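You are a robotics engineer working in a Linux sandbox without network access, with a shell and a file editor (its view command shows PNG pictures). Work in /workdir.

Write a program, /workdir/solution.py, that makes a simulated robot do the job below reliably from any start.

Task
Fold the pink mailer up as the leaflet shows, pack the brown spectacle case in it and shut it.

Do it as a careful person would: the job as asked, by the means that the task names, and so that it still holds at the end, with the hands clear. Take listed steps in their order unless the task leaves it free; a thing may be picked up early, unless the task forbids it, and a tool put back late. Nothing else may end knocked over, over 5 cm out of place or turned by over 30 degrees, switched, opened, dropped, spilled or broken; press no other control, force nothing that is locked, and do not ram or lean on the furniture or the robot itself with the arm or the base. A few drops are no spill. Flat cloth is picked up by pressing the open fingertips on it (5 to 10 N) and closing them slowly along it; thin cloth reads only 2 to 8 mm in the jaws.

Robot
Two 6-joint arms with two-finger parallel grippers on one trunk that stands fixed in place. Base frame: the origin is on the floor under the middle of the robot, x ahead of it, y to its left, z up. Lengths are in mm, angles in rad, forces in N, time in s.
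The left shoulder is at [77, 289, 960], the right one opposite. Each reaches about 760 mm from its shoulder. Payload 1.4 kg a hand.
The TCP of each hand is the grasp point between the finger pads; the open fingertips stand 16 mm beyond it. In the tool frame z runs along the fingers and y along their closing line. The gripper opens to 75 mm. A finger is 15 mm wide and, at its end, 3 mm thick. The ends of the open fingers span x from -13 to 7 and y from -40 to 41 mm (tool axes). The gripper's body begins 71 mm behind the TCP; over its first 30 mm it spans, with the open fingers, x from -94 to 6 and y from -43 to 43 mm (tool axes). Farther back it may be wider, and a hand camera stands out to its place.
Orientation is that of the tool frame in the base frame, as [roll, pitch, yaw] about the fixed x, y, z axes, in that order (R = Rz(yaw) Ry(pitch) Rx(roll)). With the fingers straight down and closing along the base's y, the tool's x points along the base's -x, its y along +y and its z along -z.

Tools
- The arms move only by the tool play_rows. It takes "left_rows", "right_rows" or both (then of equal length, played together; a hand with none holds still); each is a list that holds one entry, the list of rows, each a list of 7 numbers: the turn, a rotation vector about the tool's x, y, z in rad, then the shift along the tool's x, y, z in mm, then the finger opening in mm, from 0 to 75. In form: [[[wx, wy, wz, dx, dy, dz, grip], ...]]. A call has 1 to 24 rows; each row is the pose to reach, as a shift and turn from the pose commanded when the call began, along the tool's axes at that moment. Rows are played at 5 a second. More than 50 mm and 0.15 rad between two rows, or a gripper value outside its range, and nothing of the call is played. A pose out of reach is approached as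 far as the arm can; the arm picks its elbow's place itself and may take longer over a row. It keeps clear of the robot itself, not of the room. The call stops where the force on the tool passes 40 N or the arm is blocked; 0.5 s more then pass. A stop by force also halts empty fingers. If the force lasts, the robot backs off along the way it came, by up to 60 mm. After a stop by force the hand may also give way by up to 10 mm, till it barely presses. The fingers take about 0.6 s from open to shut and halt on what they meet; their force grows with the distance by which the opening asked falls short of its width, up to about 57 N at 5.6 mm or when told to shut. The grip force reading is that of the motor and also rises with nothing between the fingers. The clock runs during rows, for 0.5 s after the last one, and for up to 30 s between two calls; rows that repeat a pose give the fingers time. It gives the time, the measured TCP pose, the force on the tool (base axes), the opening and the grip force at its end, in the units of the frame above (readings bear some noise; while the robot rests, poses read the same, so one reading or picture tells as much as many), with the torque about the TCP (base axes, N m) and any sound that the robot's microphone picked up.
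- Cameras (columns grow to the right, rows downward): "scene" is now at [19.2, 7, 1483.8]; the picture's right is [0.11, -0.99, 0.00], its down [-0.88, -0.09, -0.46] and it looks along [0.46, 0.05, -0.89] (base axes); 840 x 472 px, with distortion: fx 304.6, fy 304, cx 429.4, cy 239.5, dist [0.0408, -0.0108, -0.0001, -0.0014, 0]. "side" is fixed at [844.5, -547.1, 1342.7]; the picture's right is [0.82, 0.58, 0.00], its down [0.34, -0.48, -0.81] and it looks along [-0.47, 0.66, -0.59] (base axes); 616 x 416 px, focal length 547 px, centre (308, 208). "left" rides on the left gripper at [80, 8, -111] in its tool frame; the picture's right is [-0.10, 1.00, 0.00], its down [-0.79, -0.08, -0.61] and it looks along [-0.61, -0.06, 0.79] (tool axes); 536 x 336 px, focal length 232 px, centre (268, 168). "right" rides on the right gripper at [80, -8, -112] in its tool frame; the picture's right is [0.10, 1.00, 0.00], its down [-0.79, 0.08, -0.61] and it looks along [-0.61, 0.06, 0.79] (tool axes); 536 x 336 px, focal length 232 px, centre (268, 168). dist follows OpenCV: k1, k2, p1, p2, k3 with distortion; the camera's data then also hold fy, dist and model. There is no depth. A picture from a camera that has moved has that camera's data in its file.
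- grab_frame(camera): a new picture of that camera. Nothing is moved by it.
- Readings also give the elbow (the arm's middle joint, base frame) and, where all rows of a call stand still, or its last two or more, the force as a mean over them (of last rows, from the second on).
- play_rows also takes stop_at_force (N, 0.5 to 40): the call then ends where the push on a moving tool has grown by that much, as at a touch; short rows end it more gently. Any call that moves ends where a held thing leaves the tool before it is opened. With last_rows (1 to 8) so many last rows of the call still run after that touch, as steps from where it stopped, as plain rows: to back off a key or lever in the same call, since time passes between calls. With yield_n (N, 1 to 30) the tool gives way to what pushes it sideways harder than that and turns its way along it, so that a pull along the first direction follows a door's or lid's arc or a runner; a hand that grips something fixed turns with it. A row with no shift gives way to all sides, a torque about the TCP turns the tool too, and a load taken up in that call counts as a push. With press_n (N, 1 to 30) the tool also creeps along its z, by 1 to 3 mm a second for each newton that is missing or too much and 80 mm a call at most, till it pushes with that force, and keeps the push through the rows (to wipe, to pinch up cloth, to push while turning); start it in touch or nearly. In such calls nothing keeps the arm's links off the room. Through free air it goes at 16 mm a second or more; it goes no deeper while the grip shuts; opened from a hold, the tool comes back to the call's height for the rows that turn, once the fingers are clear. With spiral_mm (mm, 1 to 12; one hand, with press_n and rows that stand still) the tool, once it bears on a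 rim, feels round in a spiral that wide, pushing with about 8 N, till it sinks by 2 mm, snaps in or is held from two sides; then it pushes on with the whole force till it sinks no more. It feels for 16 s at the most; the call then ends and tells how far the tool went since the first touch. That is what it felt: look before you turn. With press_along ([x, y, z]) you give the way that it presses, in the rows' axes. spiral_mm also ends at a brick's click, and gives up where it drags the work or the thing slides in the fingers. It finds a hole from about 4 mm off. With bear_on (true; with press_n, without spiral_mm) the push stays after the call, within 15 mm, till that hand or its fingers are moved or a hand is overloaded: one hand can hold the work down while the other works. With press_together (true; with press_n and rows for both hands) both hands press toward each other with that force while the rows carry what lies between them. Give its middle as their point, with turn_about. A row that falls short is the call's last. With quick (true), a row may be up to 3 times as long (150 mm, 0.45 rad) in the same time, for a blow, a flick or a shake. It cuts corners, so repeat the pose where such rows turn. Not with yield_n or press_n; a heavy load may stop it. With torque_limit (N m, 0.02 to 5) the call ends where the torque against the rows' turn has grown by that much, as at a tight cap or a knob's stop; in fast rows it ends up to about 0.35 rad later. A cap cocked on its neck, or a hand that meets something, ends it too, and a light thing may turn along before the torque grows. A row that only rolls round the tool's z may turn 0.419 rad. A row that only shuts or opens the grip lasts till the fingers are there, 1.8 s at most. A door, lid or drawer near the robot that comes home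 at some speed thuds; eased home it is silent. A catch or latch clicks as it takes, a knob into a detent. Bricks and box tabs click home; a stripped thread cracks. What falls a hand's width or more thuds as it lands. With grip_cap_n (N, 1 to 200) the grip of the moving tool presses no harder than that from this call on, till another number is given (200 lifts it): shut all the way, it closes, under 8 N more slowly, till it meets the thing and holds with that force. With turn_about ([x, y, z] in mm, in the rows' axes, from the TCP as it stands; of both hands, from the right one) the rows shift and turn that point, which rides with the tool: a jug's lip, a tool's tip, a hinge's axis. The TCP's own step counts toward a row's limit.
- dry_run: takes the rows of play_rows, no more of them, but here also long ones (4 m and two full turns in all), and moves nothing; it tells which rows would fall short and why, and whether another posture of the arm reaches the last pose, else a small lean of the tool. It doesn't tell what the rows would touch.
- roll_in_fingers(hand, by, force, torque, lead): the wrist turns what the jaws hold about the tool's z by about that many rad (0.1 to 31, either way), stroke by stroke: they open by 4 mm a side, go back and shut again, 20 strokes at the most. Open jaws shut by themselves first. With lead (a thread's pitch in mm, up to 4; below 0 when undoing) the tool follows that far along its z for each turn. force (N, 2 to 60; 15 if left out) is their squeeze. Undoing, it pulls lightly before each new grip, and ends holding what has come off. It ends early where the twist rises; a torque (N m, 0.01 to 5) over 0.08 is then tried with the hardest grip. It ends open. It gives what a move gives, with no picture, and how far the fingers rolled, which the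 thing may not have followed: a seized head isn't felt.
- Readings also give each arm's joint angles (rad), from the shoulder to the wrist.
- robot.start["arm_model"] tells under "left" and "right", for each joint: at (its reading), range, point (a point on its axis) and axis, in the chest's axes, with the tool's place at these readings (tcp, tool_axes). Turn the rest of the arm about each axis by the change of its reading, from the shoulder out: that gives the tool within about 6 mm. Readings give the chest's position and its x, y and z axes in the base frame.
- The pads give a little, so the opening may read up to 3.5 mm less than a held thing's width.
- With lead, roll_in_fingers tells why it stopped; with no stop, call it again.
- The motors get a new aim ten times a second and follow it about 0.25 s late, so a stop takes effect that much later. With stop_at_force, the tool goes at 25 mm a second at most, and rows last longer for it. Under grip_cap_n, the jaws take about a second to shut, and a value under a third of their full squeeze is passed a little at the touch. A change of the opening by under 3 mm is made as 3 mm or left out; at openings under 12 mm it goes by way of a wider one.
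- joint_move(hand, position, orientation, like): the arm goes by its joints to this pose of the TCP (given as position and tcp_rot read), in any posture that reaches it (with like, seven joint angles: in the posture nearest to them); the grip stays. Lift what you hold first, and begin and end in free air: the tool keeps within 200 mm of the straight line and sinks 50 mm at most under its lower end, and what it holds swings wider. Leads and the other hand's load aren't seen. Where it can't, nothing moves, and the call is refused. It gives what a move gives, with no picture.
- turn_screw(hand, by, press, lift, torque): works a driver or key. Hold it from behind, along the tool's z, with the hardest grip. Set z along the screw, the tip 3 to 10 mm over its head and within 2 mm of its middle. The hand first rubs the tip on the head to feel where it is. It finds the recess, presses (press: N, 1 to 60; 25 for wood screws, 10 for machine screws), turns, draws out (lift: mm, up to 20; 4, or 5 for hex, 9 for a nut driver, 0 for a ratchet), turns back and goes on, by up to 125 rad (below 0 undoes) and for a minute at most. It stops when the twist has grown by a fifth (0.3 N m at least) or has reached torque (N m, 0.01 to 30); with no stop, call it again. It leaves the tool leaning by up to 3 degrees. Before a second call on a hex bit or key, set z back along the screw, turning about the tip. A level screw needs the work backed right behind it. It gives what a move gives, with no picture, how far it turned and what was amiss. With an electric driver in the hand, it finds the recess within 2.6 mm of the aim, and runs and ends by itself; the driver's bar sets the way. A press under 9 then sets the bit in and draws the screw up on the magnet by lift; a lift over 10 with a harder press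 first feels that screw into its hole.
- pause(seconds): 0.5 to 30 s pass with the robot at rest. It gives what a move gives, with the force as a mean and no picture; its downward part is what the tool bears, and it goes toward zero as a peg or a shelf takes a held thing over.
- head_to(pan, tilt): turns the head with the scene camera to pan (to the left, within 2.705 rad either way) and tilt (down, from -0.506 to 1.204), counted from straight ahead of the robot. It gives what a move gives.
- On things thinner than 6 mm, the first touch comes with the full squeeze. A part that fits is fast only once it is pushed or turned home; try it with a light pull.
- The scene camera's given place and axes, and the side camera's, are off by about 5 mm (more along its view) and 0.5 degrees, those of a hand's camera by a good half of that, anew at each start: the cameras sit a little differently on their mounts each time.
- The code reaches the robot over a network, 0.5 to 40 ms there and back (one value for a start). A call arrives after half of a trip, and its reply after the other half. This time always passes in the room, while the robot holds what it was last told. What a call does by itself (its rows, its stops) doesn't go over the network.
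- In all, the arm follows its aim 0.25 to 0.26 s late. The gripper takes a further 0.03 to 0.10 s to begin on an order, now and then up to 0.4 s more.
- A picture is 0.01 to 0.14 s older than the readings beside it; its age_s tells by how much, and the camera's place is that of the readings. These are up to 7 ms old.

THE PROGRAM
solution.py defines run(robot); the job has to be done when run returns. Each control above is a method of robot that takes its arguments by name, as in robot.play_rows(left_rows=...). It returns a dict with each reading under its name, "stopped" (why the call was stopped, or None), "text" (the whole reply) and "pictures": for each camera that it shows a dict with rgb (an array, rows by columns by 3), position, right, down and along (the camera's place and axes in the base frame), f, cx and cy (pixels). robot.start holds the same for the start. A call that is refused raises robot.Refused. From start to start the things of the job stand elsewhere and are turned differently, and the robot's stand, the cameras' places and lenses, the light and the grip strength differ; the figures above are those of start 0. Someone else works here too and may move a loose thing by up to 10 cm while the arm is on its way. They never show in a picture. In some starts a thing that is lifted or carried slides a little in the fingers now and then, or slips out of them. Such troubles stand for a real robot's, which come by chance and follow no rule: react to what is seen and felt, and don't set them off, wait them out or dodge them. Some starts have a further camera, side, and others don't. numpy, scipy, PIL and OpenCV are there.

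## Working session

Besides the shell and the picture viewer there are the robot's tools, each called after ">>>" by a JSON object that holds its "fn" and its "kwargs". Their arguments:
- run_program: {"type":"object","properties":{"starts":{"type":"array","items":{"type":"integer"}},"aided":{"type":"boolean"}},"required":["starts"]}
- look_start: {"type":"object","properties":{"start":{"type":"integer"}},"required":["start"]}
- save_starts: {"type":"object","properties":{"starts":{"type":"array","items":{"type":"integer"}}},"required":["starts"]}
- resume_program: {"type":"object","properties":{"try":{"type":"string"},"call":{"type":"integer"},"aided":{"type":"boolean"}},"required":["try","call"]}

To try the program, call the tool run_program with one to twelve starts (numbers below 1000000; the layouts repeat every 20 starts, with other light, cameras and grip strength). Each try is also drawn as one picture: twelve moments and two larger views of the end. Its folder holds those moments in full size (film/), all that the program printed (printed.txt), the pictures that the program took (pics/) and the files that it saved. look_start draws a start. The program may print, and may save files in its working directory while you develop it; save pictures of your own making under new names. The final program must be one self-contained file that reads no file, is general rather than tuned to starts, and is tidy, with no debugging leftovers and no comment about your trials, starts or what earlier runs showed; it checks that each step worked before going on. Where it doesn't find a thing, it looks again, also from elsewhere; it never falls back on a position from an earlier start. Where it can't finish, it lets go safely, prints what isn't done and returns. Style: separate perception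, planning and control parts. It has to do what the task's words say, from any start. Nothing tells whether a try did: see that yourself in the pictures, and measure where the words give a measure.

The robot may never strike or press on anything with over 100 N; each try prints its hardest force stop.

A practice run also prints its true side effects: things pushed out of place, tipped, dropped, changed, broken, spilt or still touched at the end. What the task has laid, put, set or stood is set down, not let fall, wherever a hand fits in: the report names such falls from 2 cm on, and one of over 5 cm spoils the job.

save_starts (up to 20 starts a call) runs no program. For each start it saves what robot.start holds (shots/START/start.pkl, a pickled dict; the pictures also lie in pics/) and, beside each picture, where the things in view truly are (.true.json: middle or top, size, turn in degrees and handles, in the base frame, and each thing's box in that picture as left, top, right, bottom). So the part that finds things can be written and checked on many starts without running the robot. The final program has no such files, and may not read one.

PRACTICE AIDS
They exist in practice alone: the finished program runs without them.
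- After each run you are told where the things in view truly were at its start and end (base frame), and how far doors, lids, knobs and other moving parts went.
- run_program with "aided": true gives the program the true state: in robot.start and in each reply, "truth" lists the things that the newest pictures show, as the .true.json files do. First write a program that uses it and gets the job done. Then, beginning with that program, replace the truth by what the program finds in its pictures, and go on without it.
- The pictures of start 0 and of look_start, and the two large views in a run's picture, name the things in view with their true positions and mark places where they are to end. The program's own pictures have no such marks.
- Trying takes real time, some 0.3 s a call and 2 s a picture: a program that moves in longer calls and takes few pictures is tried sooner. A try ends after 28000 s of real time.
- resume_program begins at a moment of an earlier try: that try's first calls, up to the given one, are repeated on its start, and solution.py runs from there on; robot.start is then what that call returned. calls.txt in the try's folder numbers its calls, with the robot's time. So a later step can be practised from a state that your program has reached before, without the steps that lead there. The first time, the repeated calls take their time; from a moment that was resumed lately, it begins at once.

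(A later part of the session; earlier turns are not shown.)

```bash
cd /workdir/src; cat p6_plan.py
```

```text
# ------------------------------------------------------------------ planning


def stance(camera, lean_x=0.0, lean_y=0.0):
    """A hand pointing down, its camera toward that bearing, its wrist leant toward x and y."""
    return rotation(np.radians([-lean_y, lean_x, 0])) @ turn(Z, camera) @ np.diag([1.0, -1, -1])


def at(matrix, place, point=TIP, opening=0.0, **push):
    """The way that brings a point of the hand to a place."""
    return Way(pose(matrix, np.asarray(place, float) - matrix @ point), opening, point, **push)


def pad(matrix, toward, opening=OPEN):
    """The inner edge of the fingertip that lies in that direction."""
    return TIP + Y * np.sign(matrix[:, 1] @ toward) * opening / 2


HAND_HULL = np.vstack([finger_corners(1, OPEN), finger_corners(-1, OPEN), PALM, CAMERA_BODY])
INWARD = unit([1, 1, 0])


def is_clear(arm, joints, floor, depth):
    """Whether hand and wrist are above a height, off the robot's body and not too far in."""
    tool, axles, _ = arm.chain(joints)
    points = np.vstack([apply(tool, HAND_HULL), axles[3:] - [40, 0, 40]])
    return (points[:, 2].min() > floor and (points @ INWARD).max() < depth
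            and not ((points[:, 0] < 215) & (points[:, 2] < 875)).any()
            and np.linalg.norm(points[:, :2], axis=1).min() > 190
            and (joints > arm.limits[0] + 0.05).all() and (joints < arm.limits[1] - 0.05).all())


def rest_joints(arm):
    s = SIDES[arm.side]
    return arm.solve(pose(stance(180 - 20 * s), [270, 370 * s, 980]), arm.home)[0]


def survey_joints(arm, frame, count=8):
    """Postures as unlike as may be, one after another, from which the hand sees the blank."""
    random, depth = np.random.default_rng(0), frame[:3, 3] @ INWARD + 200
    start, options = rest_joints(arm), []
    for _ in range(600):
        target = apply(frame, [random.uniform(-60, 60), random.uniform(-30, 70), 0])
        home = bearing(arm.points[1] - target)
        toward, lean = home + random.uniform(-120, 120), random.uniform(0, 45)
        matrix = stance(home + random.uniform(-100, 100), lean * cos(toward), lean * sin(toward))
        camera = pose(matrix, [0, 0, 0]) @ arm.mount
        place = target - camera[:3, 2] * random.uniform(250, 340) - camera[:3, 3]
        if camera[2, 2] < -0.6:
            joints, miss = arm.solve(pose(matrix, place), start)
            if miss < 1 and 0.5 < joints[2] < 2.7 and is_clear(arm, joints, TABLE_Z + 80, depth):
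                options.append(joints)
        if len(options) == 60:
            break
    chosen = [np.median(options, 0)]
    while len(chosen) <= count:
        chosen.append(max(options, key=lambda a: min(np.linalg.norm(a - b) for b in chosen)))
    route, left = [start], chosen[1:]
    while left:
        route.append(left.pop(np.argmin([np.linalg.norm(a - route[-1]) for a in left])))
    return route[1:]


def lookout_joints(arm, target, toward, distance=420):
    """The posture in which the hand's camera looks at the target from that bearing."""
    matrix = stance(toward)
    camera = pose(matrix, [0, 0, 0]) @ arm.mount
    for rise in np.arange(0, 41, 10):
        tilt = turn(np.cross(Z, matrix[:, 0]), rise)
        place = target - tilt @ (camera[:3, 2] * distance + camera[:3, 3])
        joints, miss = arm.solve(pose(tilt @ matrix, place), arm.home)
        if miss < 1 and joints[2] > 0.4:
            break
    return joints


def work_frame(table):
    """Where on the table the mailer is folded: between the arms, its lid away from them."""
    footing = [(98, -56, 0), (0, -108, 0), (200, 0, 0)]
    for y in range(-20, 200, 5):
        frame = on_table(425, y, -70)
        if least_margin(table, apply(frame, footing)) > 20:
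            return frame
    raise Trouble("there is no room on the table to fold the mailer")


def can_reach(arm, tools):
    joints = arm.home
    for tool in tools:
        joints, miss = arm.solve(tool, joints)
        if miss > 1 or joints[2] < 0.3:
            return False
    return True


def hovering(way):
    return way.raised(30).backed(35)


def easiest(arm, case, options, scales, way_for):
    """The way for the smallest options that the arm reaches, in the case's frame, or None."""
    for option in sorted(product(*options), key=lambda option: np.linalg.norm(np.divide(option, scales))):
        way = way_for(*option)
        if can_reach(arm, [case @ stage.tool for stage in (hovering(way), way.raised(30), way)]):
            return way
    return None


def case_grasp(arm, case):
    """The jaws across the case, the wrist leaning toward its nearer end."""
    end, flank = np.sign(apply(inverse(case), arm.points[1])[:2])

    def way_for(lean, tilt, along):
        matrix = turn(X, -flank * tilt) @ stance(90 - 90 * end, end * lean)
        return at(matrix, [end * along, 0, 5 + 40 * sin(tilt) + max(lean - 33, 0) / 2], opening=OPEN)

    return easiest(arm, case, ((0, 15, 30, 40, 47), (0, 6, 12), (0, 20, 40, 55)), (25, 8, 22), way_for)


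def case_hook(arm, case):
    """Both fingertips behind a case that lies too far off and broadside to be grasped."""
    end, flank = np.sign(apply(inverse(case), arm.points[1])[:2])

    def way_for(lean, skew, along):
        toward = flank * (90 - skew * end)
        return at(stance(toward, lean * cos(toward), lean * sin(toward)),
                  [end * along, -flank * (42 + 37 * sin(skew)), 18], TIP_EDGE, OPEN)

    return easiest(arm, case, ((30, 40, 45, 50), (0, 15, 30), (0, 20, 40)), (25, 15, 20), way_for)


def case_frame(arm, place, grasp):
    """The case at a place, with the end by which it's grasped toward the arm's shoulder."""
    return on_table(*place[:2], bearing(arm.points[1] - place) + 180 * (grasp.tool[0, 0] < 0))


def seat_way(held):
    """Sets the held case down on the base, the wrist leaning to the right and away from the lid."""
    level = max((pose(turn(Z, yaw), Z * BOARD) @ held.tool for yaw in (0, 180)), key=lambda tool: tool[0, 0])
    tilt = 10 - np.degrees(np.arcsin(level[1, 2]))
    return at(turn(X, tilt) @ level[:3, :3], apply(level, TIP) + Z * 12 * abs(sin(tilt)))


def pressing(arm, place, **push):
    """A shut hand on a place near the table, leaning toward its shoulder as far as it must."""
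    home = arm.points[1] - place
    lean, toward = np.clip((np.linalg.norm(home[:2]) - 430) / 3.8, 0, 50), bearing(home)
    return at(stance(toward, lean * cos(toward), lean * sin(toward)), place, **push)


def drag_tracks(arms, table, frame, goal):
    """For each hand, the track of a spot on the blank by which it's slid toward the goal."""
    spots = np.array(list(product(range(-190, 191, 20), range(-90, 251, 20), [BOARD])))
    rim = 18 * np.array([(cos(a), sin(a), 0) for a in range(0, 360, 45)])
    spots = spots[(panel_at(spots[:, None] + rim) >= 0).all(1)]
    for share in (1, 0.6, 0.3):
        tracks = np.stack([apply(between(frame, goal, part), spots)
                           for part in np.linspace(0, share, 9)], 1)
        usable = np.array([t[:, 0].min() > 315 and least_margin(table, t) > 25 for t in tracks])
        reach = [np.linalg.norm(tracks - arm.points[1], axis=2).max(1) for arm in arms.values()]
        strain = [np.where(usable & (r < 635), np.maximum(r, 520), np.inf) for r in reach]
        apart = tracks[:, None] - tracks[None]
        span = np.linalg.norm(apart[:, :, 0], axis=-1)
        cost = np.where((span > 200) & (apart[..., 1].min(-1) > 150),
                        strain[0][:, None] + strain[1] - span / 3, np.inf)
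        if np.isfinite(cost.min()):
            return dict(zip(arms, tracks[list(np.unravel_index(cost.argmin(), cost.shape))]))
    raise Trouble("the blank is out of the hands' reach")


def drag_ways(arm, track, press):
    """The ways of a hand that comes down on a spot, and of one that slides it along a track."""
    down, length = -Z * press, np.linalg.norm(track[-1] - track[0])
    drive = (track[-1] - track[0]) / max(length, 10)
    return ([pressing(arm, track[0] + Z * 50), pressing(arm, track[0] + Z * 4),
             pressing(arm, track[0], force=down)],
            [pressing(arm, place, force=down + 0.5 * press * drive, drive=drive)
             for place in [*track, track[-1]]])


def lift_landing(crease, out, width, camera, lean):
    """Open fingers astride a flap: one comes down just inside its crease, one beyond its edge.

    The wrist leans along the crease, toward the camera's side.
    """
    matrix = turn(np.cross(out, Z), -4.5) @ stance(camera, lean * cos(camera), lean * sin(camera))
    inset = min(20, OPEN - 3 - width)
    opening = min(width + inset + 5, OPEN)
    way = at(matrix, np.array([*crease, BOARD]) - out * inset, pad(matrix, -out, opening), opening)
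    return [way.raised(80), way.raised(12), way.raised(4), way.pushing(-Z * 15)]


def lift_way(landed, out, tilt, press=21):
    """The hand pivots on the inner fingertip, so that the outer one takes the flap's edge up."""
    return at(turn(np.cross(out, Z), tilt) @ landed.tool[:3, :3], landed.place(), landed.point,
              landed.opening, force=-Z * press)


def flap_lift_ways():
    """Jaws outside the left flap and over it, then with the blank tilted a lot and a little."""
    outside, under = (astride("left", out, 7, 30, 45, 2) for out in (220, 194))
    return [outside, under] + [at(turn(X, -tilt) @ under.tool[:3, :3], [-out, 0, height], under.point)
                               for tilt, out, height in ((6, 190, 110), (4, 197, 50))]


def front_pinch_ways():
    """Jaws that slide over the lifted front wall and shut on it, bending it up."""
    matrix = turn(X, 40) @ stance(0, 30)
    return [at(matrix, [28, y, z], pad(matrix, -Y, opening), opening) for y, z, opening in
            ((-91, 6, 62), (-90, 6, 45), (-89, 7, 30), (-80, 13, 15), (-68, 22, 0))]


def through(keys, step=16):
    """Rows of numbers filled in between, so that the first one changes by a step at most."""
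    keys = np.array(keys, float)
    rows = [keys[0]]
    for a, b in zip(keys, keys[1:]):
        count = max(1, int(np.ceil(abs(b[0] - a[0]) / step)))
        rows += [a + (b - a) * (k + 1) / count for k in range(count)]
    return rows


def folding(rests, folds, panel, spot, matrix, point=TIP, opening=0.0, stay=0.0):
    """The way that holds creases at the given angles by pushing on a spot of a panel's outside.

    stay is a further force toward the crease, which keeps the finger on and the mailer down.
    """
    poses = panel_poses({**rests, **folds})
    frame, (creases, axes) = poses[NAMES.index(panel)], crease_lines(poses)
    place = apply(frame, [*spot, -BOARD / 2])
    levers = [np.cross(axes[j], place - creases[j]) for j in map(NAMES.index, folds)]
    moments = [crease_moment(name, angle, rests.get(name, 0)) for name, angle in folds.items()]
    force = np.linalg.lstsq(levers, moments, rcond=None)[0] - frame[:3, :3] @ PANELS[panel][2] * stay
    return at(matrix, place, point, opening, force=force, drive=frame[:3, 2])


def rolling(rests, folds, panel, edge, matrix, opening, stay=0.0, depth=13, back=False):
    """A finger that takes a panel along by its edge and rolls over that onto its face.

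    It reaches past the edge by the depth, and pushes with the pad of the outer finger
    or else with the back of the inner one.
    """
    out, frame = PANELS[panel][2], panel_poses({**rests, **folds})[NAMES.index(panel)]
    facing = Y * np.sign(matrix[:, 1] @ -out)
    tip = TIP + facing * (opening / 2 + 2.5 if back else -opening / 2)
    shank = tip + depth * (0.27 * back * facing - Z)
    if matrix @ (tip - shank) @ frame[:3, 2] > 0:
        return folding(rests, folds, panel, edge - out[:2] * depth, matrix, tip, opening, stay)
    askew = 1 - (matrix @ facing @ frame[:3, 2]) ** 2
    return folding(rests, folds, panel, edge, matrix, shank, opening, stay + 2.5 * askew ** 0.5)


def holding(place, force, *lean):
    """A shut hand that comes down on the base to keep it from sliding."""
    way = at(stance(*lean), [*place, BOARD])
    above = way.backed(90)
    return [above.shifted(-Y * max(above.place()[1] + 30, 0)), way.raised(14), way.raised(4),
            way.pushing(-Z * force)]


def blend(angle, marks, *stances):
    """The stance that lies among those given as the angle does among their marks."""
    return stance(*(np.interp(angle, marks, values) for values in zip(*stances)))


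def scoop_ways(rests, angles):
    """Open jaws reach over the lid's left rim, and the lower one takes it up."""
    def way(angle):
        matrix = blend(angle, [15, 88], (270, -62, -10), (235, -69, -20))
        return folding(rests, {"back": angle}, "back", (-82, 128), matrix, pad(matrix, -Z), OPEN)

    return [way(angle) for angle in angles]


def braced(hold, ways):
    """The ways of a holding hand that takes up the sideways push of the other one."""
    return [hold.pushing(-0.7 * way.force * [1, 1, 0]) for way in ways]


def back_wall_ways(rests, angles):
    def way(angle):
        matrix = blend(angle, [45, 100, 135, 160], (278, -55, -6), (268, -52, 14), (268, -46, 14), (268, -24, 8))
        spot = [np.interp(angle, [70, 120], ends) for ends in ([-77, -68], [126, 110])]
        return folding(rests, {"back": angle}, "back", spot, matrix)

    return [way(angle) for angle in angles]


def front_wall_ways(rests, angles):
    def way(angle):
        matrix = blend(angle, [60, 110], (23, 39, -25), (23, 39, -45))
        return rolling(rests, {"front": angle}, "front", np.array([62, -108.0]), matrix, 20, 1)

    return [way(angle) for angle in angles]


def finger_edges(side, opening):
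    """Points along the four long edges of one finger."""
    corners = finger_corners(side, opening).reshape(-1, 4, 3)
    return np.vstack([np.linspace(a, b, 6).reshape(-1, 3) for a, b in zip(corners[:3], corners[1:])])


def nudging(rests, folds, panel, spot, matrix, finger=0, opening=0):
    """Shut fingers, or the one given, push on a panel's outside with whichever part leads.

    The spot is where the tip lies over the panel.
    """
    index = NAMES.index(panel)
    points = np.vstack([finger_edges(side, opening) for side in ([finger] if finger else (1, -1))])
    axes = panel_poses({**rests, **folds})[index, :3, :3]
    flat = (points - TIP - Y * finger * opening / 2) @ matrix.T @ axes + [*spot, 0]
    lead = np.where(panel_at(flat) == index, flat[:, 2], -np.inf).argmax()
    return folding(rests, folds, panel, flat[lead, :2], matrix, points[lead], opening)


def ear_way(rests, ear, angle, matrix):
    spot = [np.interp(angle, [70, 130], ends) for ends in ([138, 135], [69, 76])]
    return nudging(rests, {ear: angle}, ear, np.sign(PANELS[ear][3][0]) * spot, matrix)


EAR_STANCES = {"left back ear": ((248, -46, -5), (273, -39, -23), (276, -8, -38)),
               "left front ear": ((318, -30, -6), (268, -38, -13), (210, -40, -3)),
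               "right back ear": ((224, 35, -23), (228, 42, -22), (236, 12, -40)),
               "right front ear": ((232, 31, -12), (275, 40, -14), (305, 47, -3))}
EAR_HOLDS = {"right": ((78, 0), 14, -5, 36, -4), "left": ((-65, -3), 14, 186, -20, 0)}


def ear_ways(rests, ear, angles):
    return [ear_way(rests, ear, angle, blend(angle, [20, 70, 158], *EAR_STANCES[ear])) for angle in angles]


WALL_HOLDS = {"left": ((-42, -6), 17, 270, -10, -23), "right": ((32, -12), 17, 268, 8, -24)}


def astride(side, out, height, opening, lean, tilt=30):
    """Jaws astride a side flap, placed by the tip of the outer finger and leaning outward."""
    s = -SIDES[side]
    matrix = turn(Y, lean * s) @ stance(270, 0, -tilt)
    return at(matrix, [out * s, 0, height], pad(matrix, X * s, opening), opening)


def on_outer_wall(angle, radius):
    """How far out and how high a place on a side wall's outer face lies."""
    return (98 + radius * cos(angle) + BOARD / 2 * sin(angle),
            BOARD / 2 + radius * sin(angle) - BOARD / 2 * cos(angle))


def sheathe_ways(side):
    """Open jaws slide over the lifted side flap as far as its top crease, raising it a little."""
    s, ways = -SIDES[side], []
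    for push, *row in ((0, 220, 7, 36, 42, 5), (1, 196, 7, 36, 42, 5), (3, 172, 6, 34, 42, 8),
                       (2, 162, 11, 30, 40, 14), (3, 153, 19, 27, 35, 21), (3, 144, 25, 24, 30, 27),
                       (3, 139, 27, 21, 27), (2, 139, 27, 13, 27), (2, 139, 27, 5, 27)):
        deeper, lift = turn(Y, row[3] * s) @ -Z, turn(Y, row[3] * s) @ X * -s
        ways.append(astride(side, *row).pushing(push * (deeper + 0.7 * lift), deeper))
    return ways


def crease_ways(side):
    """The shut jaws keep the flap straight while they lay the outer wall down and take it up again."""
    ways = []
    for angle, lean, push in ((26, 14, -2), (17, 2, -3), (8, -9, -4), (3, -18, -6), (15, -14, 0),
                              (35, -12, 1), (52, -12, 2), (64, -12, 2), (50, -4, 0), (34, 8, 0)):
        way = astride(side, *np.add(on_outer_wall(angle, 50), [1, 1]), 3, lean)
        ways.append(way.pushing(turn(Y, angle * SIDES[side]) @ Z * push))
    return ways


def stand_ways(side, angles):
    """With the flap between the wide open jaws, the outer finger stands the outer wall up."""
    inward = [turn(Y, angle * SIDES[side]) @ Z for angle in angles]
    return [astride(side, *on_outer_wall(angle, 43), OPEN, 45, np.interp(angle, [30, 75], [18, 30]))
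            .pushing(2 * way, way) for angle, way in zip(angles, inward)]


def roll_over_ways(side):
    """The outer finger backs the outer wall while the inner one takes the inner wall down."""
    return [astride(side, 100, height, opening, lean).pushing(-Z * press + X * SIDES[side], -Z)
            for height, opening, lean, press in ((47, 58, 46, 0), (46, 48, 34, 1), (43, 45, 18, 2), (37, 42, 7, 3),
                                                 (30, 36, 2, 3), (24, 30, 0, 3), (21, 23, 0, 2))]


def crimp_way(side, lean, squeeze, press):
    """The jaws, shut on the roll, lean inward, so that the inner finger drags the inner wall down."""
    s, depth = -SIDES[side], 30
    opening = (8.4 + depth * sin(lean)) / cos(lean)
    way = astride(side, 99.4, 52, opening, -lean)
    corner = way.point - Z * depth / cos(30)
    return at(way.tool[:3, :3], way.place() - Y * depth * sin(30) / cos(30), corner, force=-Z * press,
              torque=-Y * s * squeeze * (depth + 4) * min(lean / 6, 1))


def flanking(side, lean):
    """A hand that comes in from its own side of the mailer, its jaws astride the lid."""
    s = -SIDES[side]
    return stance(90 - 90 * s, lean * s)


def flap_grip_ways(rests, side, flap):
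    """Open jaws slide over the edge of one of the lid's flaps."""
    s = -SIDES[side]
    spot, lean = ((22 * s, 235), 42) if flap == "tuck" else ((110 * s, 165), 52)
    flat = {**rests, flap: 0, "back": 90, "lid": 0}
    way = at(flanking(side, lean), apply(panel_poses(flat)[NAMES.index(flap)], [*spot, 0]), opening=40)
    return [turned(flat, rests, flap, way.backed(length)) for length in (85, 45, 0)]


def turned(rests, folds, panel, way):
    """The way of a hand that rides on a panel, once creases are folded to new angles."""
    before, after = (panel_poses(angles)[NAMES.index(panel)] for angles in (rests, {**rests, **folds}))
    return Way(after @ inverse(before) @ way.tool, way.opening)


WING_FOLDS = [{"left wing": angle, "right wing": angle} for angle in (20, 36, 53, 70, 86, 42)]
BACK_FOLDS = [{"back": back, "lid": lid} for back, lid in ((78, 4), (90, 10), (92, 12), (80, 0))]
TUCK_FOLDS = [{"tuck": angle} for angle in (20, 34, 48, 62, 76, 37)]


def wing_way(rests, side, angle, swung):
    """One finger takes a wing round; as the hand swings (0 to 1), the other gets behind the lid.

    Unswung, it bears on the wing's edge and so pushes the light mailer only sideways.
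    """
    s, wing = -SIDES[side], f"{side} wing"
    matrix = between(pose(turn(Y, 32 * s) @ stance(270, 0, -40), 0), pose(flanking(side, 55), 0), swung)
    radius = np.interp(angle, [30, 80], [31, 28])
    opening = radius * sin(max(angle, 90)) + np.interp(angle, [100, 130], [13, 7])
    way = nudging(rests, {wing: angle}, wing, (s * (87.5 + radius), 168), matrix[:3, :3], s, opening)
    push = -X * s * np.interp(angle - rests[wing], [0, 45], [0, 2.5]) * sin(max(angle, 90))
    return Way(way.tool, opening, way.point, push, -X * s)


def wing_ways(rests, side):
    """The ways by which a hand comes to a bent wing, takes it round to the lid, and lets it go."""
    s = -SIDES[side]
    stages = [*((angle, 0) for angle in np.linspace(rests[f"{side} wing"] - 12, 92, 6)),
              (93, 0.25), (94, 0.5), (95, 0.75), *((angle, 1) for angle in (97, 112, 127, 142, 155, 166))]
    ways = [wing_way(rests, side, *stage) for stage in stages]
    matrix = ways[-1].tool[:3, :3]
    out = [at(matrix, [x * s, y, 113], pad(matrix, Y, opening), opening)
           for x, y, opening in ((64, 62, 22), (72, 63, 42), (82, 66, 66))]
    return ([ways[0].shifted([40 * s, -20, 40]), ways[0].shifted([12 * s, 0, 0]), ways[0]],
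            ways[1:], [*out, out[-1].backed(70)])


def on_lid(folds, x, y):
    """A place on the outside of the lid or its tuck flap."""
    panel = "tuck" if y > PANELS["tuck"][1][1] else "lid"
    return apply(panel_poses({"back": 90, **folds})[NAMES.index(panel)], [x, y, -BOARD / 2])


LID_AJAR = 58


def lid_crease_ways(rests):
    """The right hand takes the lid down, first by its tuck flap, where a push is steep enough not to slide it."""
    keys = [(-5, 0, 252, 25, 25, 0), (6, 8, 251, 24, 28, 0.7), (20, 12, 249, 21, 33, 0.9), (42, 10, 246, 16, 38, 0.9),
            (60, 10, 243, 12, 40, 1), (78, 10, 240, 8, 40, 1)]
    ways = []
    for lid, bent, y, back, lean, force in through(keys, 9):
        if lid > rests["lid"] - 12:
            folds = {"lid": lid, "tuck": rests["tuck"] + bent}
            ways.append(at(turn(X, back) @ flanking("right", lean), on_lid(folds, 10, y), TIP_EDGE,
                           force=turn(X, min(lid + folds["tuck"], 90)) @ -Y * force))
    return ways


def lid_way(lid, force, radius=56):
    """The left hand bears on the lid."""
    down = turn(X, lid) @ -Y
    return at(flanking("left", 50), on_lid({"lid": lid}, -10, 107.5 + radius), TIP_EDGE,
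              force=down * force, drive=down)


def hook_way(lid, force, backing=0.0):
    """One finger of the left hand bears on the lid, and the other one backs the mailer."""
    front, rear = on_lid({"lid": lid}, 10, 161), np.array([10, 58.5, 41])
    opening = np.linalg.norm(rear - front) / cos(16)
    matrix = turn(X, bearing((rear - front)[1:])) @ turn(Z, 16) @ flanking("left", 57)
    down = turn(X, lid) @ -Y
    return at(matrix, front, TIP_EDGE - Y * opening / 2, opening, force=down * force - Y * backing, drive=down)


def tuck_crease_ways(rests):
    """Both hands' ways: the back of the right one's fingers takes the tuck flap in by its edge."""
    lefts, rights = [], []
    for tuck in (*np.linspace(rests["tuck"], 135, 10), 135):
        slope, force = LID_AJAR + tuck, np.interp(tuck - rests["tuck"], [-5, 45], [0, 5.5])
        edge, lean = on_lid({"lid": LID_AJAR, "tuck": tuck}, -8, 262.5), np.interp(slope, [135, 160, 188], [2, 14, 30])
        depth, push = min(12, edge[2] - 60), turn(X, lean - 24) @ Y
        tip = edge - Z * depth - Y * (2.5 + depth * np.interp(slope, [135, 175], [0.3, -0.1]))
        rights.append(at(turn(X, lean) @ flanking("right", 45), tip, TIP_EDGE, force=push * force, drive=push))
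        bearing_down = np.interp(slope, [110, 188], [0.8, 4.5])
        lefts.append(hook_way(LID_AJAR + 2, bearing_down, 0.8 * force - 0.35 * bearing_down))
    return lefts, rights


def tuck_in_ways():
    """Both hands' ways: the right one's tip holds the tuck flap in and rides down with it."""
    lefts, rights = [], []
    for lid, tuck, force in ((58, 55, 0), (58, 68, 1), (58, 81, 2.2), (58, 94, 3.5), (58, 107, 4.5), (58, 120, 5),
                             (58, 124, 5), (63, 124, 5), (68, 124, 5), (73, 122, 4.5), (76, 120, 4)):
        push, matrix = turn(X, min(lid + tuck, 170)) @ -Y, turn(X, 32) @ flanking("right", 35)
        tip = on_lid({"lid": lid, "tuck": tuck}, -8, 244) - push * 2.5 + Y * 1.6 * force
        rights.append(at(matrix, tip, TIP_EDGE, force=turn(X, -20) @ Y * force, drive=push))
        lefts.append(hook_way(lid + 2, 2.5, 0.8 * force - 0.5))
    return lefts, rights


def packing_frame(table):
    """Where on the table the tray is packed and shut: near by, its lid pointing away."""
    footing = [(70, -35, 0), (-70, -35, 0)]
    for step in range(0, 150, 5):
        x, y = 398 + step / 4, step
        frame = on_table(x, y, bearing([x, y]) * 0.5 - 87)
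        if least_margin(table, apply(frame, footing)) > 20:
            return frame
    raise Trouble("there is no room on the table to pack the mailer")
```

```bash
cd /workdir/src; cat p1_maths.py p2_model.py p3_arm.py p5_control.py
```

```text
"""Fold a roll-end mailer, pack a spectacle case in it and shut it, with two arms.

Lengths are in mm, forces in N; angles are in degrees, but for the joints (rad).
The mailer's frame has its origin on the table under the middle of the base,
x toward the mailer's right, y toward its lid and z up.
"""
import re
from collections import Counter
from itertools import product

import cv2
import numpy as np
from scipy.ndimage import binary_fill_holes, distance_transform_edt, map_coordinates
from scipy.optimize import least_squares
from scipy.spatial.transform import Rotation

# ------------------------------------------------------------------ maths

X, Y, Z = np.eye(3)


def unit(v):
    v = np.asarray(v, float)
    return v / np.linalg.norm(v)


def cos(degrees):
    return np.cos(np.radians(degrees))


def sin(degrees):
    return np.sin(np.radians(degrees))


def rotation(vector):
    """The matrix of a rotation vector in rad."""
    return cv2.Rodrigues(np.asarray(vector, float))[0]


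def turn(axis, degrees):
    return rotation(np.asarray(axis) * np.radians(degrees))


def rotation_vector(matrix):
    return Rotation.from_matrix(matrix).as_rotvec()


def pose(matrix, position):
    result = np.eye(4)
    result[:3, :3], result[:3, 3] = matrix, position
    return result


def inverse(frame):
    return pose(frame[:3, :3].T, -frame[:3, :3].T @ frame[:3, 3])


def apply(frame, points):
    return np.asarray(points, float) @ frame[:3, :3].T + frame[:3, 3]


def nudge(change):
    """The pose for a turn (three values in degrees) and a shift (three values)."""
    return pose(rotation(np.radians(change[:3])), change[3:6])


def difference(a, b):
    """The nudge that leads from pose a to pose b."""
    step = inverse(a) @ b
    return np.r_[np.degrees(rotation_vector(step[:3, :3])), step[:3, 3]]


def between(a, b, share):
    return a @ nudge(difference(a, b) * share)


def bearing(vector):
    return np.degrees(np.arctan2(vector[1], vector[0]))


def heading(frame):
    return bearing(frame[:3, 0])


def wrap(degrees):
    return (degrees + 180) % 360 - 180


# ------------------------------------------------------------------ the mailer

TABLE_Z = 740.0
BOARD = 2.8


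def on_table(x, y, yaw):
    return pose(turn(Z, yaw), [x, y, TABLE_Z])


def blank_panels():
    """name: (parent, a point on the crease, way out from the crease, outline), all flat."""
    def mirrored(half):
        return half + [(-x, y) for x, y in half[::-1]]

    notch = [(10 * sin(a), -108 + 10 * cos(a)) for a in (15, 40, 65, 90)]
    tuck = [(84, 217.5), (84, 242), (82, 251), (77, 257.5), (70, 261.5), (62, 262.5)]
    ear = [(95, 58.5), (146, 59), (149, 62), (149, 90), (137, 98), (124, 104), (95, 106.5)]
    wing = [(87.5, 110.5), (100, 115), (111, 124), (124, 142), (130.5, 159), (130.5, 196),
            (87.5, 211)]
    panels = {
        "base": (None, 0 * X, 0 * X, mirrored([(98, -56.5), (98, 56.5)])),
        "front": ("base", -56.5 * Y, -Y, mirrored(notch + [(95, -108), (95, -56.5)])),
        "back": ("base", 56.5 * Y, Y, mirrored([(95, 56.5), (95, 107.5)])),
        "lid": ("back", 107.5 * Y, Y, mirrored([(87.5, 107.5), (87.5, 217.5)])),
        "tuck": ("lid", 217.5 * Y, Y, mirrored(tuck)),
    }
    for side, s in (("left", -1), ("right", 1)):
        def add(name, parent, x, outline, t=1):
            outline = [(s * a, t * b) for a, b in outline][::s * t]
            panels[f"{side} {name}"] = (parent, s * x * X, s * X, outline)

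        add("outer", "base", 98, [(98, -56.5), (149.5, -56.5), (149.5, 56.5), (98, 56.5)])
        add("top", f"{side} outer", 149.5, [(149.5, -55), (156.5, -54), (156.5, 54), (149.5, 55)])
        add("inner", f"{side} top", 156.5,
            [(156.5, -54), (206.5, -51.5), (206.5, 51.5), (156.5, 54)])
        add("front ear", "front", 95, ear, -1)
        add("back ear", "back", 95, ear)
        add("wing", "lid", 87.5, wing)
    return panels


PANELS = blank_panels()
NAMES = list(PANELS)
CASE = np.array([150, 52, 32.0])
BLANK_REACH = 280


def panel_poses(angles):
    """Takes each panel's flat coordinates (z from mid-board) into the mailer's frame."""
    poses = {"base": pose(np.eye(3), Z * BOARD / 2)}
    for name, (parent, crease, out, _) in PANELS.items():
        if parent:
            fold = turn((out[1], -out[0], 0), angles.get(name, 0))
            poses[name] = poses[parent] @ pose(fold, crease - fold @ crease)
    return np.array(list(poses.values()))


def crease_lines(poses):
    """A point on each panel's crease and the axis that it folds about, in the poses' frame."""
    points = np.array([apply(p, panel[1]) for p, panel in zip(poses, PANELS.values())])
    axes = np.array([p[:3, :3] @ np.cross(panel[2], Z) for p, panel in zip(poses, PANELS.values())])
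    return points, axes


def carries(name, other):
    """Whether folding the first panel moves the other one."""
    return other is not None and (other == name or carries(name, PANELS[other][0]))


CARRIES = np.array([[carries(name, other) for other in NAMES] for name in NAMES])


def crease_moment(name, angle, rest):
    """About what it takes (N mm) to hold a crease at an angle; it keeps a set past 9 degrees."""
    stiffness = 5.5 if name in ("front", "back") else 3 if name in ("lid", "tuck") else 1.2
    return stiffness * (angle - max(rest, 0.545 * (angle - 9)))


def blank_map():
    """The flat blank at 2 px a mm, each panel drawn with its index, -1 around it."""
    labels = np.full((4 * BLANK_REACH,) * 2, -1, np.int32)
    for index, panel in enumerate(PANELS.values()):
        corners = np.round((np.array(panel[3]) + BLANK_REACH) * 2).astype(np.int32)
        cv2.fillPoly(labels, [corners], index)
    return labels


def blank_edges():
    """Points along every panel's outline: panel index, place and outward normal."""
    indices, points, normals = [], [], []
    for index, panel in enumerate(PANELS.values()):
        corners = np.c_[panel[3], np.zeros(len(panel[3]))]
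        for a, b in zip(corners, np.roll(corners, -1, 0)):
            count = max(1, int(np.linalg.norm(b - a) / 4))
            for share in (np.arange(count) + 0.5) / count:
                indices.append(index)
                points.append(a + (b - a) * share)
                normals.append(unit(np.cross(b - a, Z)))
    return np.array(indices), np.array(points), np.array(normals)


BLANK_MAP = blank_map()
EDGE_PANEL, EDGE_POINT, EDGE_NORMAL = blank_edges()


def panel_at(points):
    """The panel index at flat coordinates, -1 off the blank."""
    cells = np.clip(np.round((points[..., :2] + BLANK_REACH) * 2), 0, len(BLANK_MAP) - 1)
    cells = cells.astype(int)
    return BLANK_MAP[cells[..., 1], cells[..., 0]]


def first_hit(poses, eye, points):
    """For sight lines from the eye through the points: the first panel met, or -1."""
    nearest, hit = np.full(len(points), np.inf), np.full(len(points), -1)
    for index, frame in enumerate(poses):
        local = inverse(frame)
        start = apply(local, eye)
        way = apply(local, points) - start
        depth = (np.sign(start[2]) * BOARD / 2 - start[2]) / np.where(way[:, 2] == 0, 1e-9, way[:, 2])
        met = (depth > 0) & (depth < nearest) & (panel_at(start + way * depth[:, None]) == index)
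        nearest[met], hit[met] = depth[met], index
    return hit


# ------------------------------------------------------------------ the arms' model

SIDES = {"left": 1, "right": -1}
OPEN = 75.0
TIP = np.array([2.0, 0, 16])
TIP_EDGE = np.array([8.0, 0, 16])
APEXES = np.array([[4.3, -40.2, 16], [4.3, 40.2, 16]])
STIFFNESS = np.array([80, 80, 80, 10, 10, 10.0])
BACKLASH = np.radians([0.14, 0.05, 0.03, 0.04, 0.07, 0.05])


class Arm:
    """Kinematics of one arm, with the errors that its own camera has shown."""
    JOINTS = [0, 1, 3, 4, 5, 6]
    ERROR_SPREAD = np.array([0.8, 0.8, 0.8, 2, 2, 4, 0.3, 0.3, 0.3, 2, 2, 4])

    def __init__(self, start, side):
        model = start["arm_model"][side]
        chest = pose(np.array(start["chest axes"]).T, start["chest position"])
        self.side = side
        self.home = np.array(model["at"])[self.JOINTS]
        self.limits = np.array(model["range"])[self.JOINTS].T + [[0.05], [-0.05]]
        self.points = apply(chest, np.array(model["point"])[self.JOINTS])
        self.axes = [unit(chest[:3, :3] @ model["axis"][j]) for j in self.JOINTS]
        tool = Rotation.from_matrix(np.array(model["tool_axes"]).T).as_matrix()
        self.tool = chest @ pose(tool, model["tcp"])
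        self.errors = np.zeros(len(self.ERROR_SPREAD))
        self.mount = inverse(read_pose(start, side)) @ camera_pose(start["pictures"][side])

    def chain(self, joints):
        """The tool's pose, and a point on each joint's axis with its direction."""
        frame, points, axes = np.eye(4), [], []
        for point, axis, angle in zip(self.points, self.axes, joints - self.home):
            points.append(apply(frame, point))
            axes.append(frame[:3, :3] @ axis)
            step = rotation(axis * angle)
            frame = frame @ pose(step, point - step @ point)
        return frame @ self.tool, np.array(points), np.array(axes)

    def jacobian(self, joints):
        frame, points, axes = self.chain(joints)
        return frame, np.vstack([np.cross(axes, frame[:3, 3] - points).T, axes.T])

    def true_pose(self, joints):
        return self.chain(joints + np.radians(self.errors[:6]))[0]

    def true_mount(self):
        return self.mount @ nudge(self.errors[6:])

    def true_camera(self, joints):
        return self.true_pose(joints) @ self.true_mount()

    def solve(self, goal, joints, true=True):
        """The joint readings nearest to the given ones for a pose, and by how much they miss."""
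        weights = np.array([1, 1, 1, 200, 200, 200.0])
        for _ in range(40):
            frame, jacobian = self.jacobian(joints + true * np.radians(self.errors[:6]))
            miss = weights * np.r_[goal[:3, 3] - frame[:3, 3],
                                   rotation_vector(goal[:3, :3] @ frame[:3, :3].T)]
            if np.linalg.norm(miss) < 0.05:
                break
            jacobian = jacobian * weights[:, None]
            step = np.linalg.solve(jacobian.T @ jacobian + 25 * np.eye(6), jacobian.T @ miss)
            joints = np.clip(joints + step * min(1, 0.4 / np.abs(step).max()), *self.limits)
        return joints, np.linalg.norm(miss)

    def read_joints(self, reading):
        joints = np.array(reading[f"{self.side}_joint angles"])[self.JOINTS]
        return self.solve(read_pose(reading, self.side), joints, true=False)[0]


def read_pose(reading, side):
    return pose(Rotation.from_euler("xyz", reading[f"{side}_tcp_rot"]).as_matrix(),
                reading[f"{side}_position"])


def camera_pose(picture):
    axes = np.c_[picture["right"], picture["down"], picture["along"]]
    return pose(Rotation.from_matrix(axes).as_matrix(), picture["position"])


def finger_corners(side, opening):
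    """The hull of one finger in the tool's frame; side is +1 or -1 along its y."""
    sections = ((16, -2, 2.5), (0, -15, 6), (-20, -33, 14), (-40, -59, 22), (-56, -92, 28))
    return np.array([(x, side * (opening / 2 + y), z)
                     for z, back, thick in sections for x in (back, 8) for y in (0, thick)])


PALM = np.array([(x, y, z) for x in (-100, 10) for y in (-45, 45) for z in (-56, -90)])
CAMERA_BODY = np.array([(x, y, z) for x in (55, 100) for y in (-30, 30) for z in (-84, -135)])


# ------------------------------------------------------------------ control


class Trouble(Exception):
    """A step of the job can't be done."""


NO_LOAD = np.zeros((2, 3))


class Way:
    """One stage of a hand's path: its pose, its opening, and the force that a point of it exerts.

    drive is the direction in which it has to push harder if that point lags behind.
    """

    def __init__(self, tool, opening=None, point=TIP, force=0, drive=0, torque=0):
        self.tool, self.opening, self.point = tool, opening, point
        self.force, self.drive, self.torque = np.zeros((3, 3)) + np.broadcast_arrays(force, drive, torque, X)[:3]

    def place(self):
        return apply(self.tool, self.point)

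    def shifted(self, shift):
        return Way(pose(np.eye(3), shift) @ self.tool, self.opening, self.point)

    def raised(self, height):
        return self.shifted(Z * height)

    def backed(self, length):
        return self.shifted(-self.tool[:3, 2] * length)

    def pushing(self, more, drive=0):
        return Way(self.tool, self.opening, self.point, self.force + more, self.drive + drive, self.torque)


def rows_between(a, b):
    change = difference(a, b)
    return 1 + int(max(np.linalg.norm(change[3:]) / 45, np.linalg.norm(change[:3]) / 8))


def in_step(paths):
    """Both hands' lists as one list of pairs, the shorter one drawn out."""
    length = max(map(len, paths.values()))
    return [{side: path[max((k + 1) * len(path) // length - 1, 0)] for side, path in paths.items()}
            for k in range(length)]


class Hands:
    """Moves both soft arms, making up for their sag, their friction and the loads wanted."""
    FRICTION = np.radians([0.36, 0.72, 0.5, 0.36, 0.48, 0.36])
    SAG = np.radians([0, 0.05, -0.12, 0.03, -0.03, 0])

    def __init__(self, robot):
        self.robot, self.reading = robot, robot.start
        self.arms = {side: Arm(robot.start, side) for side in SIDES}
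        self.commanded = {side: read_pose(robot.start, side) for side in SIDES}
        self.sense = {side: np.zeros(6) for side in SIDES}
        self.aim = {side: self.joints(side) for side in SIDES}
        self.goal = dict(self.aim)
        self.load = dict.fromkeys(SIDES, NO_LOAD)
        self.opening = dict.fromkeys(SIDES, OPEN)
        self.astray, self.unsure = set(), set()

    def joints(self, side):
        return self.arms[side].read_joints(self.reading) - BACKLASH * self.sense[side]

    def tool(self, side):
        return self.arms[side].true_pose(self.joints(side))

    def width(self, side):
        return self.reading[f"{side}_grip_width"]

    def trace(self, side, frame, ways, step):
        """The joint angles, load and opening at even steps along straight stages."""
        arm, joints = self.arms[side], self.goal[side]
        last, stages = (arm.true_pose(joints), self.load[side], self.opening[side]), []
        for way in ways:
            tool, force = frame @ way.tool, frame[:3, :3] @ way.force
            load = np.array([force, np.cross(tool[:3, :3] @ way.point, force) + frame[:3, :3] @ way.torque])
            opening = last[2] if way.opening is None else way.opening
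            change = difference(last[0], tool)
            count = 1 + int(max(np.linalg.norm(change[3:]) / step, np.linalg.norm(change[:3]) / 7,
                                np.linalg.norm(force - last[1][0]) / 4, abs(opening - last[2]) / 25))
            for share in np.arange(1, count + 1) / count:
                joints, miss = arm.solve(last[0] @ nudge(change * share), joints)
                if miss > 3:
                    raise Trouble(f"the {side} hand can't reach its place")
                stages.append((joints, last[1] + (load - last[1]) * share,
                               last[2] + (opening - last[2]) * share))
            last = (tool, load, opening)
        return stages

    def follow(self, frame, paths, step=12, grip=None, **options):
        """Each hand named passes through its ways, which are given in the frame."""
        for side in self.astray & set(paths):
            self.set_anew(side)
        paths = {side: self.trace(side, frame, ways, step) for side, ways in paths.items()}
        if grip is not None:
            paths = {side: [(joints, load, grip) for joints, load, _ in stages]
                     for side, stages in paths.items()}
        self.play(paths, **options)

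    def drive(self, frame, paths, step=6, most=14):
        """Follows the ways one by one, pushing harder or less hard by how far each hand lags."""
        extra = dict.fromkeys(paths, 0.0)
        for ways in zip(*paths.values()):
            ways = dict(zip(paths, ways))
            self.follow(frame, {side: [way.pushing(way.drive * extra[side])]
                                for side, way in ways.items()}, step)
            for side, way in ways.items():
                lag = (way.place() - apply(inverse(frame) @ self.tool(side), way.point)) @ way.drive
                extra[side] = np.clip(extra[side] + 0.22 * lag, -way.force @ way.drive, most)
                self.on_step(side, frame, way, extra[side])

    def chase(self, frame, paths, most=14):
        """Follows the ways one by one, aiming beyond them by how far each hand lags in any direction."""
        lead = {side: np.zeros(3) for side in paths}
        for ways in zip(*paths.values()):
            ways = dict(zip(paths, ways))
            self.follow(frame, {side: [way.shifted(lead[side]).pushing(way.force)]
                                for side, way in ways.items()}, 6)
            for side, way in ways.items():
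                lead[side] += 0.7 * (way.place() - apply(inverse(frame) @ self.tool(side), way.point))
                lead[side] *= most / max(np.linalg.norm(lead[side]), most)
                self.on_step(side, frame, way, np.linalg.norm(lead[side]))

    def on_step(self, *a): pass

    def grip(self, side, opening, cap=200, rows=3):
        self.play({side: [(self.goal[side], self.load[side], opening)] * rows}, grip_cap_n=cap)

    def swing(self, **goals):
        """Each hand named goes by its joints to a (joint angles, opening), in free air."""
        paths = {}
        for side, (joints, opening) in goals.items():
            off = difference(self.commanded[side], read_pose(self.reading, side))
            if side in self.astray | self.unsure or np.linalg.norm(off * [4, 4, 4, 1, 1, 1]) > 18:
                self.set_anew(side)
            count = 1 + int(np.abs((joints - self.goal[side]) * [2, 2, 2, 1, 1, 1]).max() / 0.12)
            paths[side] = [(self.goal[side] + (joints - self.goal[side]) * (k + 1) / count,
                            NO_LOAD, opening) for k in range(count)]
        self.play(paths)

    def back_off(self):
        """Whatever the arms were last told, the jaws open a little; low hands draw back and rise."""
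        self.opening, rows = {side: min(self.width(side) + 16, OPEN) for side in SIDES}, {}
        for side in SIDES:
            tool = read_pose(self.reading, side)
            back, up = np.array([-Z, tool[2, :3]]) * (tool[2, 3] < TABLE_Z + 190)
            shifts = [back * a + up * b for a, b in ((0, 0), (0, 0), (0, 0), (20, 3), (45, 10), (65, 35), (75, 70))]
            rows[f"{side}_rows"] = [[[0, 0, 0, *shift.tolist(), self.opening[side]] for shift in shifts]]
        self.reading = self.robot.play_rows(**rows, grip_cap_n=200)
        self.astray.update(SIDES)

    def set_anew(self, side):
        """After a move that fell short, gives the arm a known aim again, close to where it is."""
        arm, now = self.arms[side], read_pose(self.reading, side)
        self.astray.discard(side)
        self.unsure.add(side)
        self.commanded[side] = now
        for shift in (Z * 10, unit(arm.points[1] + Z * 300 - now[:3, 3]) * 30):
            tool = pose(np.eye(3), shift) @ now
            try:
                self.reading = self.robot.joint_move(
                    hand=side, position=tool[:3, 3].tolist(), like=self.reading[f"{side}_joint angles"],
                    orientation=Rotation.from_matrix(tool[:3, :3]).as_euler("xyz").tolist())
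            except self.robot.Refused:
                continue
            self.commanded[side] = tool
            self.unsure.discard(side)
            break
        self.sense[side], self.load[side] = np.zeros(6), NO_LOAD
        self.aim[side] = self.goal[side] = arm.solve(self.commanded[side], self.joints(side), true=False)[0]

    def aims(self, side, stages):
        """What to ask of the joints so that they come to the stages' angles and loads."""
        arm, result = self.arms[side], []
        for joints, load, opening in stages:
            change = joints - self.goal[side]
            self.sense[side] = np.where(np.abs(change) > 0.001, np.sign(change), self.sense[side])
            lead = arm.jacobian(joints)[1].T @ load.ravel() / 1000 / STIFFNESS
            aim = np.clip(joints + lead + self.FRICTION * self.sense[side] + self.SAG, *arm.limits)
            count = rows_between(arm.chain(self.aim[side])[0], arm.chain(aim)[0])
            result += [(arm.chain(self.aim[side] + (aim - self.aim[side]) * (k + 1) / count)[0],
                        opening) for k in range(count)]
            self.aim[side], self.goal[side] = aim, joints
            self.load[side], self.opening[side] = load, opening
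        return result

    def row(self, side, tool, opening):
        step = difference(self.commanded[side], tool)
        return [*np.radians(step[:3]).tolist(), *step[3:].tolist(), float(opening)]

    def play(self, paths, **options):
        """Plays the stages, going on when a flap leaves the jaws and giving up at any other stop."""
        queue = in_step({side: self.aims(side, stages) for side, stages in paths.items()})
        while queue:
            batch = [step for step in queue[:24] if step.keys() == queue[0].keys()]
            rows = {f"{side}_rows": [[self.row(side, *step[side]) for step in batch]] for side in batch[0]}
            self.reading = self.robot.play_rows(**rows, **options)
            self.on_reply()
            stop = self.reading["stopped"]
            if stop and "left the tool" in stop:
                row = re.search(r"row (\d+)", stop)
                queue = queue[int(row[1]) - 1 if row else 0:]
                queue = self.taking_up(queue[0]) + queue[1:]
            elif stop or "out of reach" in self.reading["text"]:
                self.astray.update(SIDES)
                raise Trouble(stop or "a hand fell short of its place")
            else:
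                self.commanded.update({side: tool for side, (tool, _) in batch[-1].items()})
                queue = queue[len(batch):]

    def taking_up(self, step):
        """The steps by which both hands regain their aims, which a stop has set to their readings."""
        paths = {}
        for side in SIDES:
            now, held = read_pose(self.reading, side), self.arms[side].chain(self.aim[side])[0]
            tool, opening = step.get(side, (held, self.opening[side]))
            count = rows_between(now, tool)
            paths[side] = [(between(now, tool, (k + 1) / count), opening) for k in range(count)]
            self.commanded[side] = now
        self.unsure.update(SIDES)
        return in_step(paths)

    def on_reply(self): pass
```

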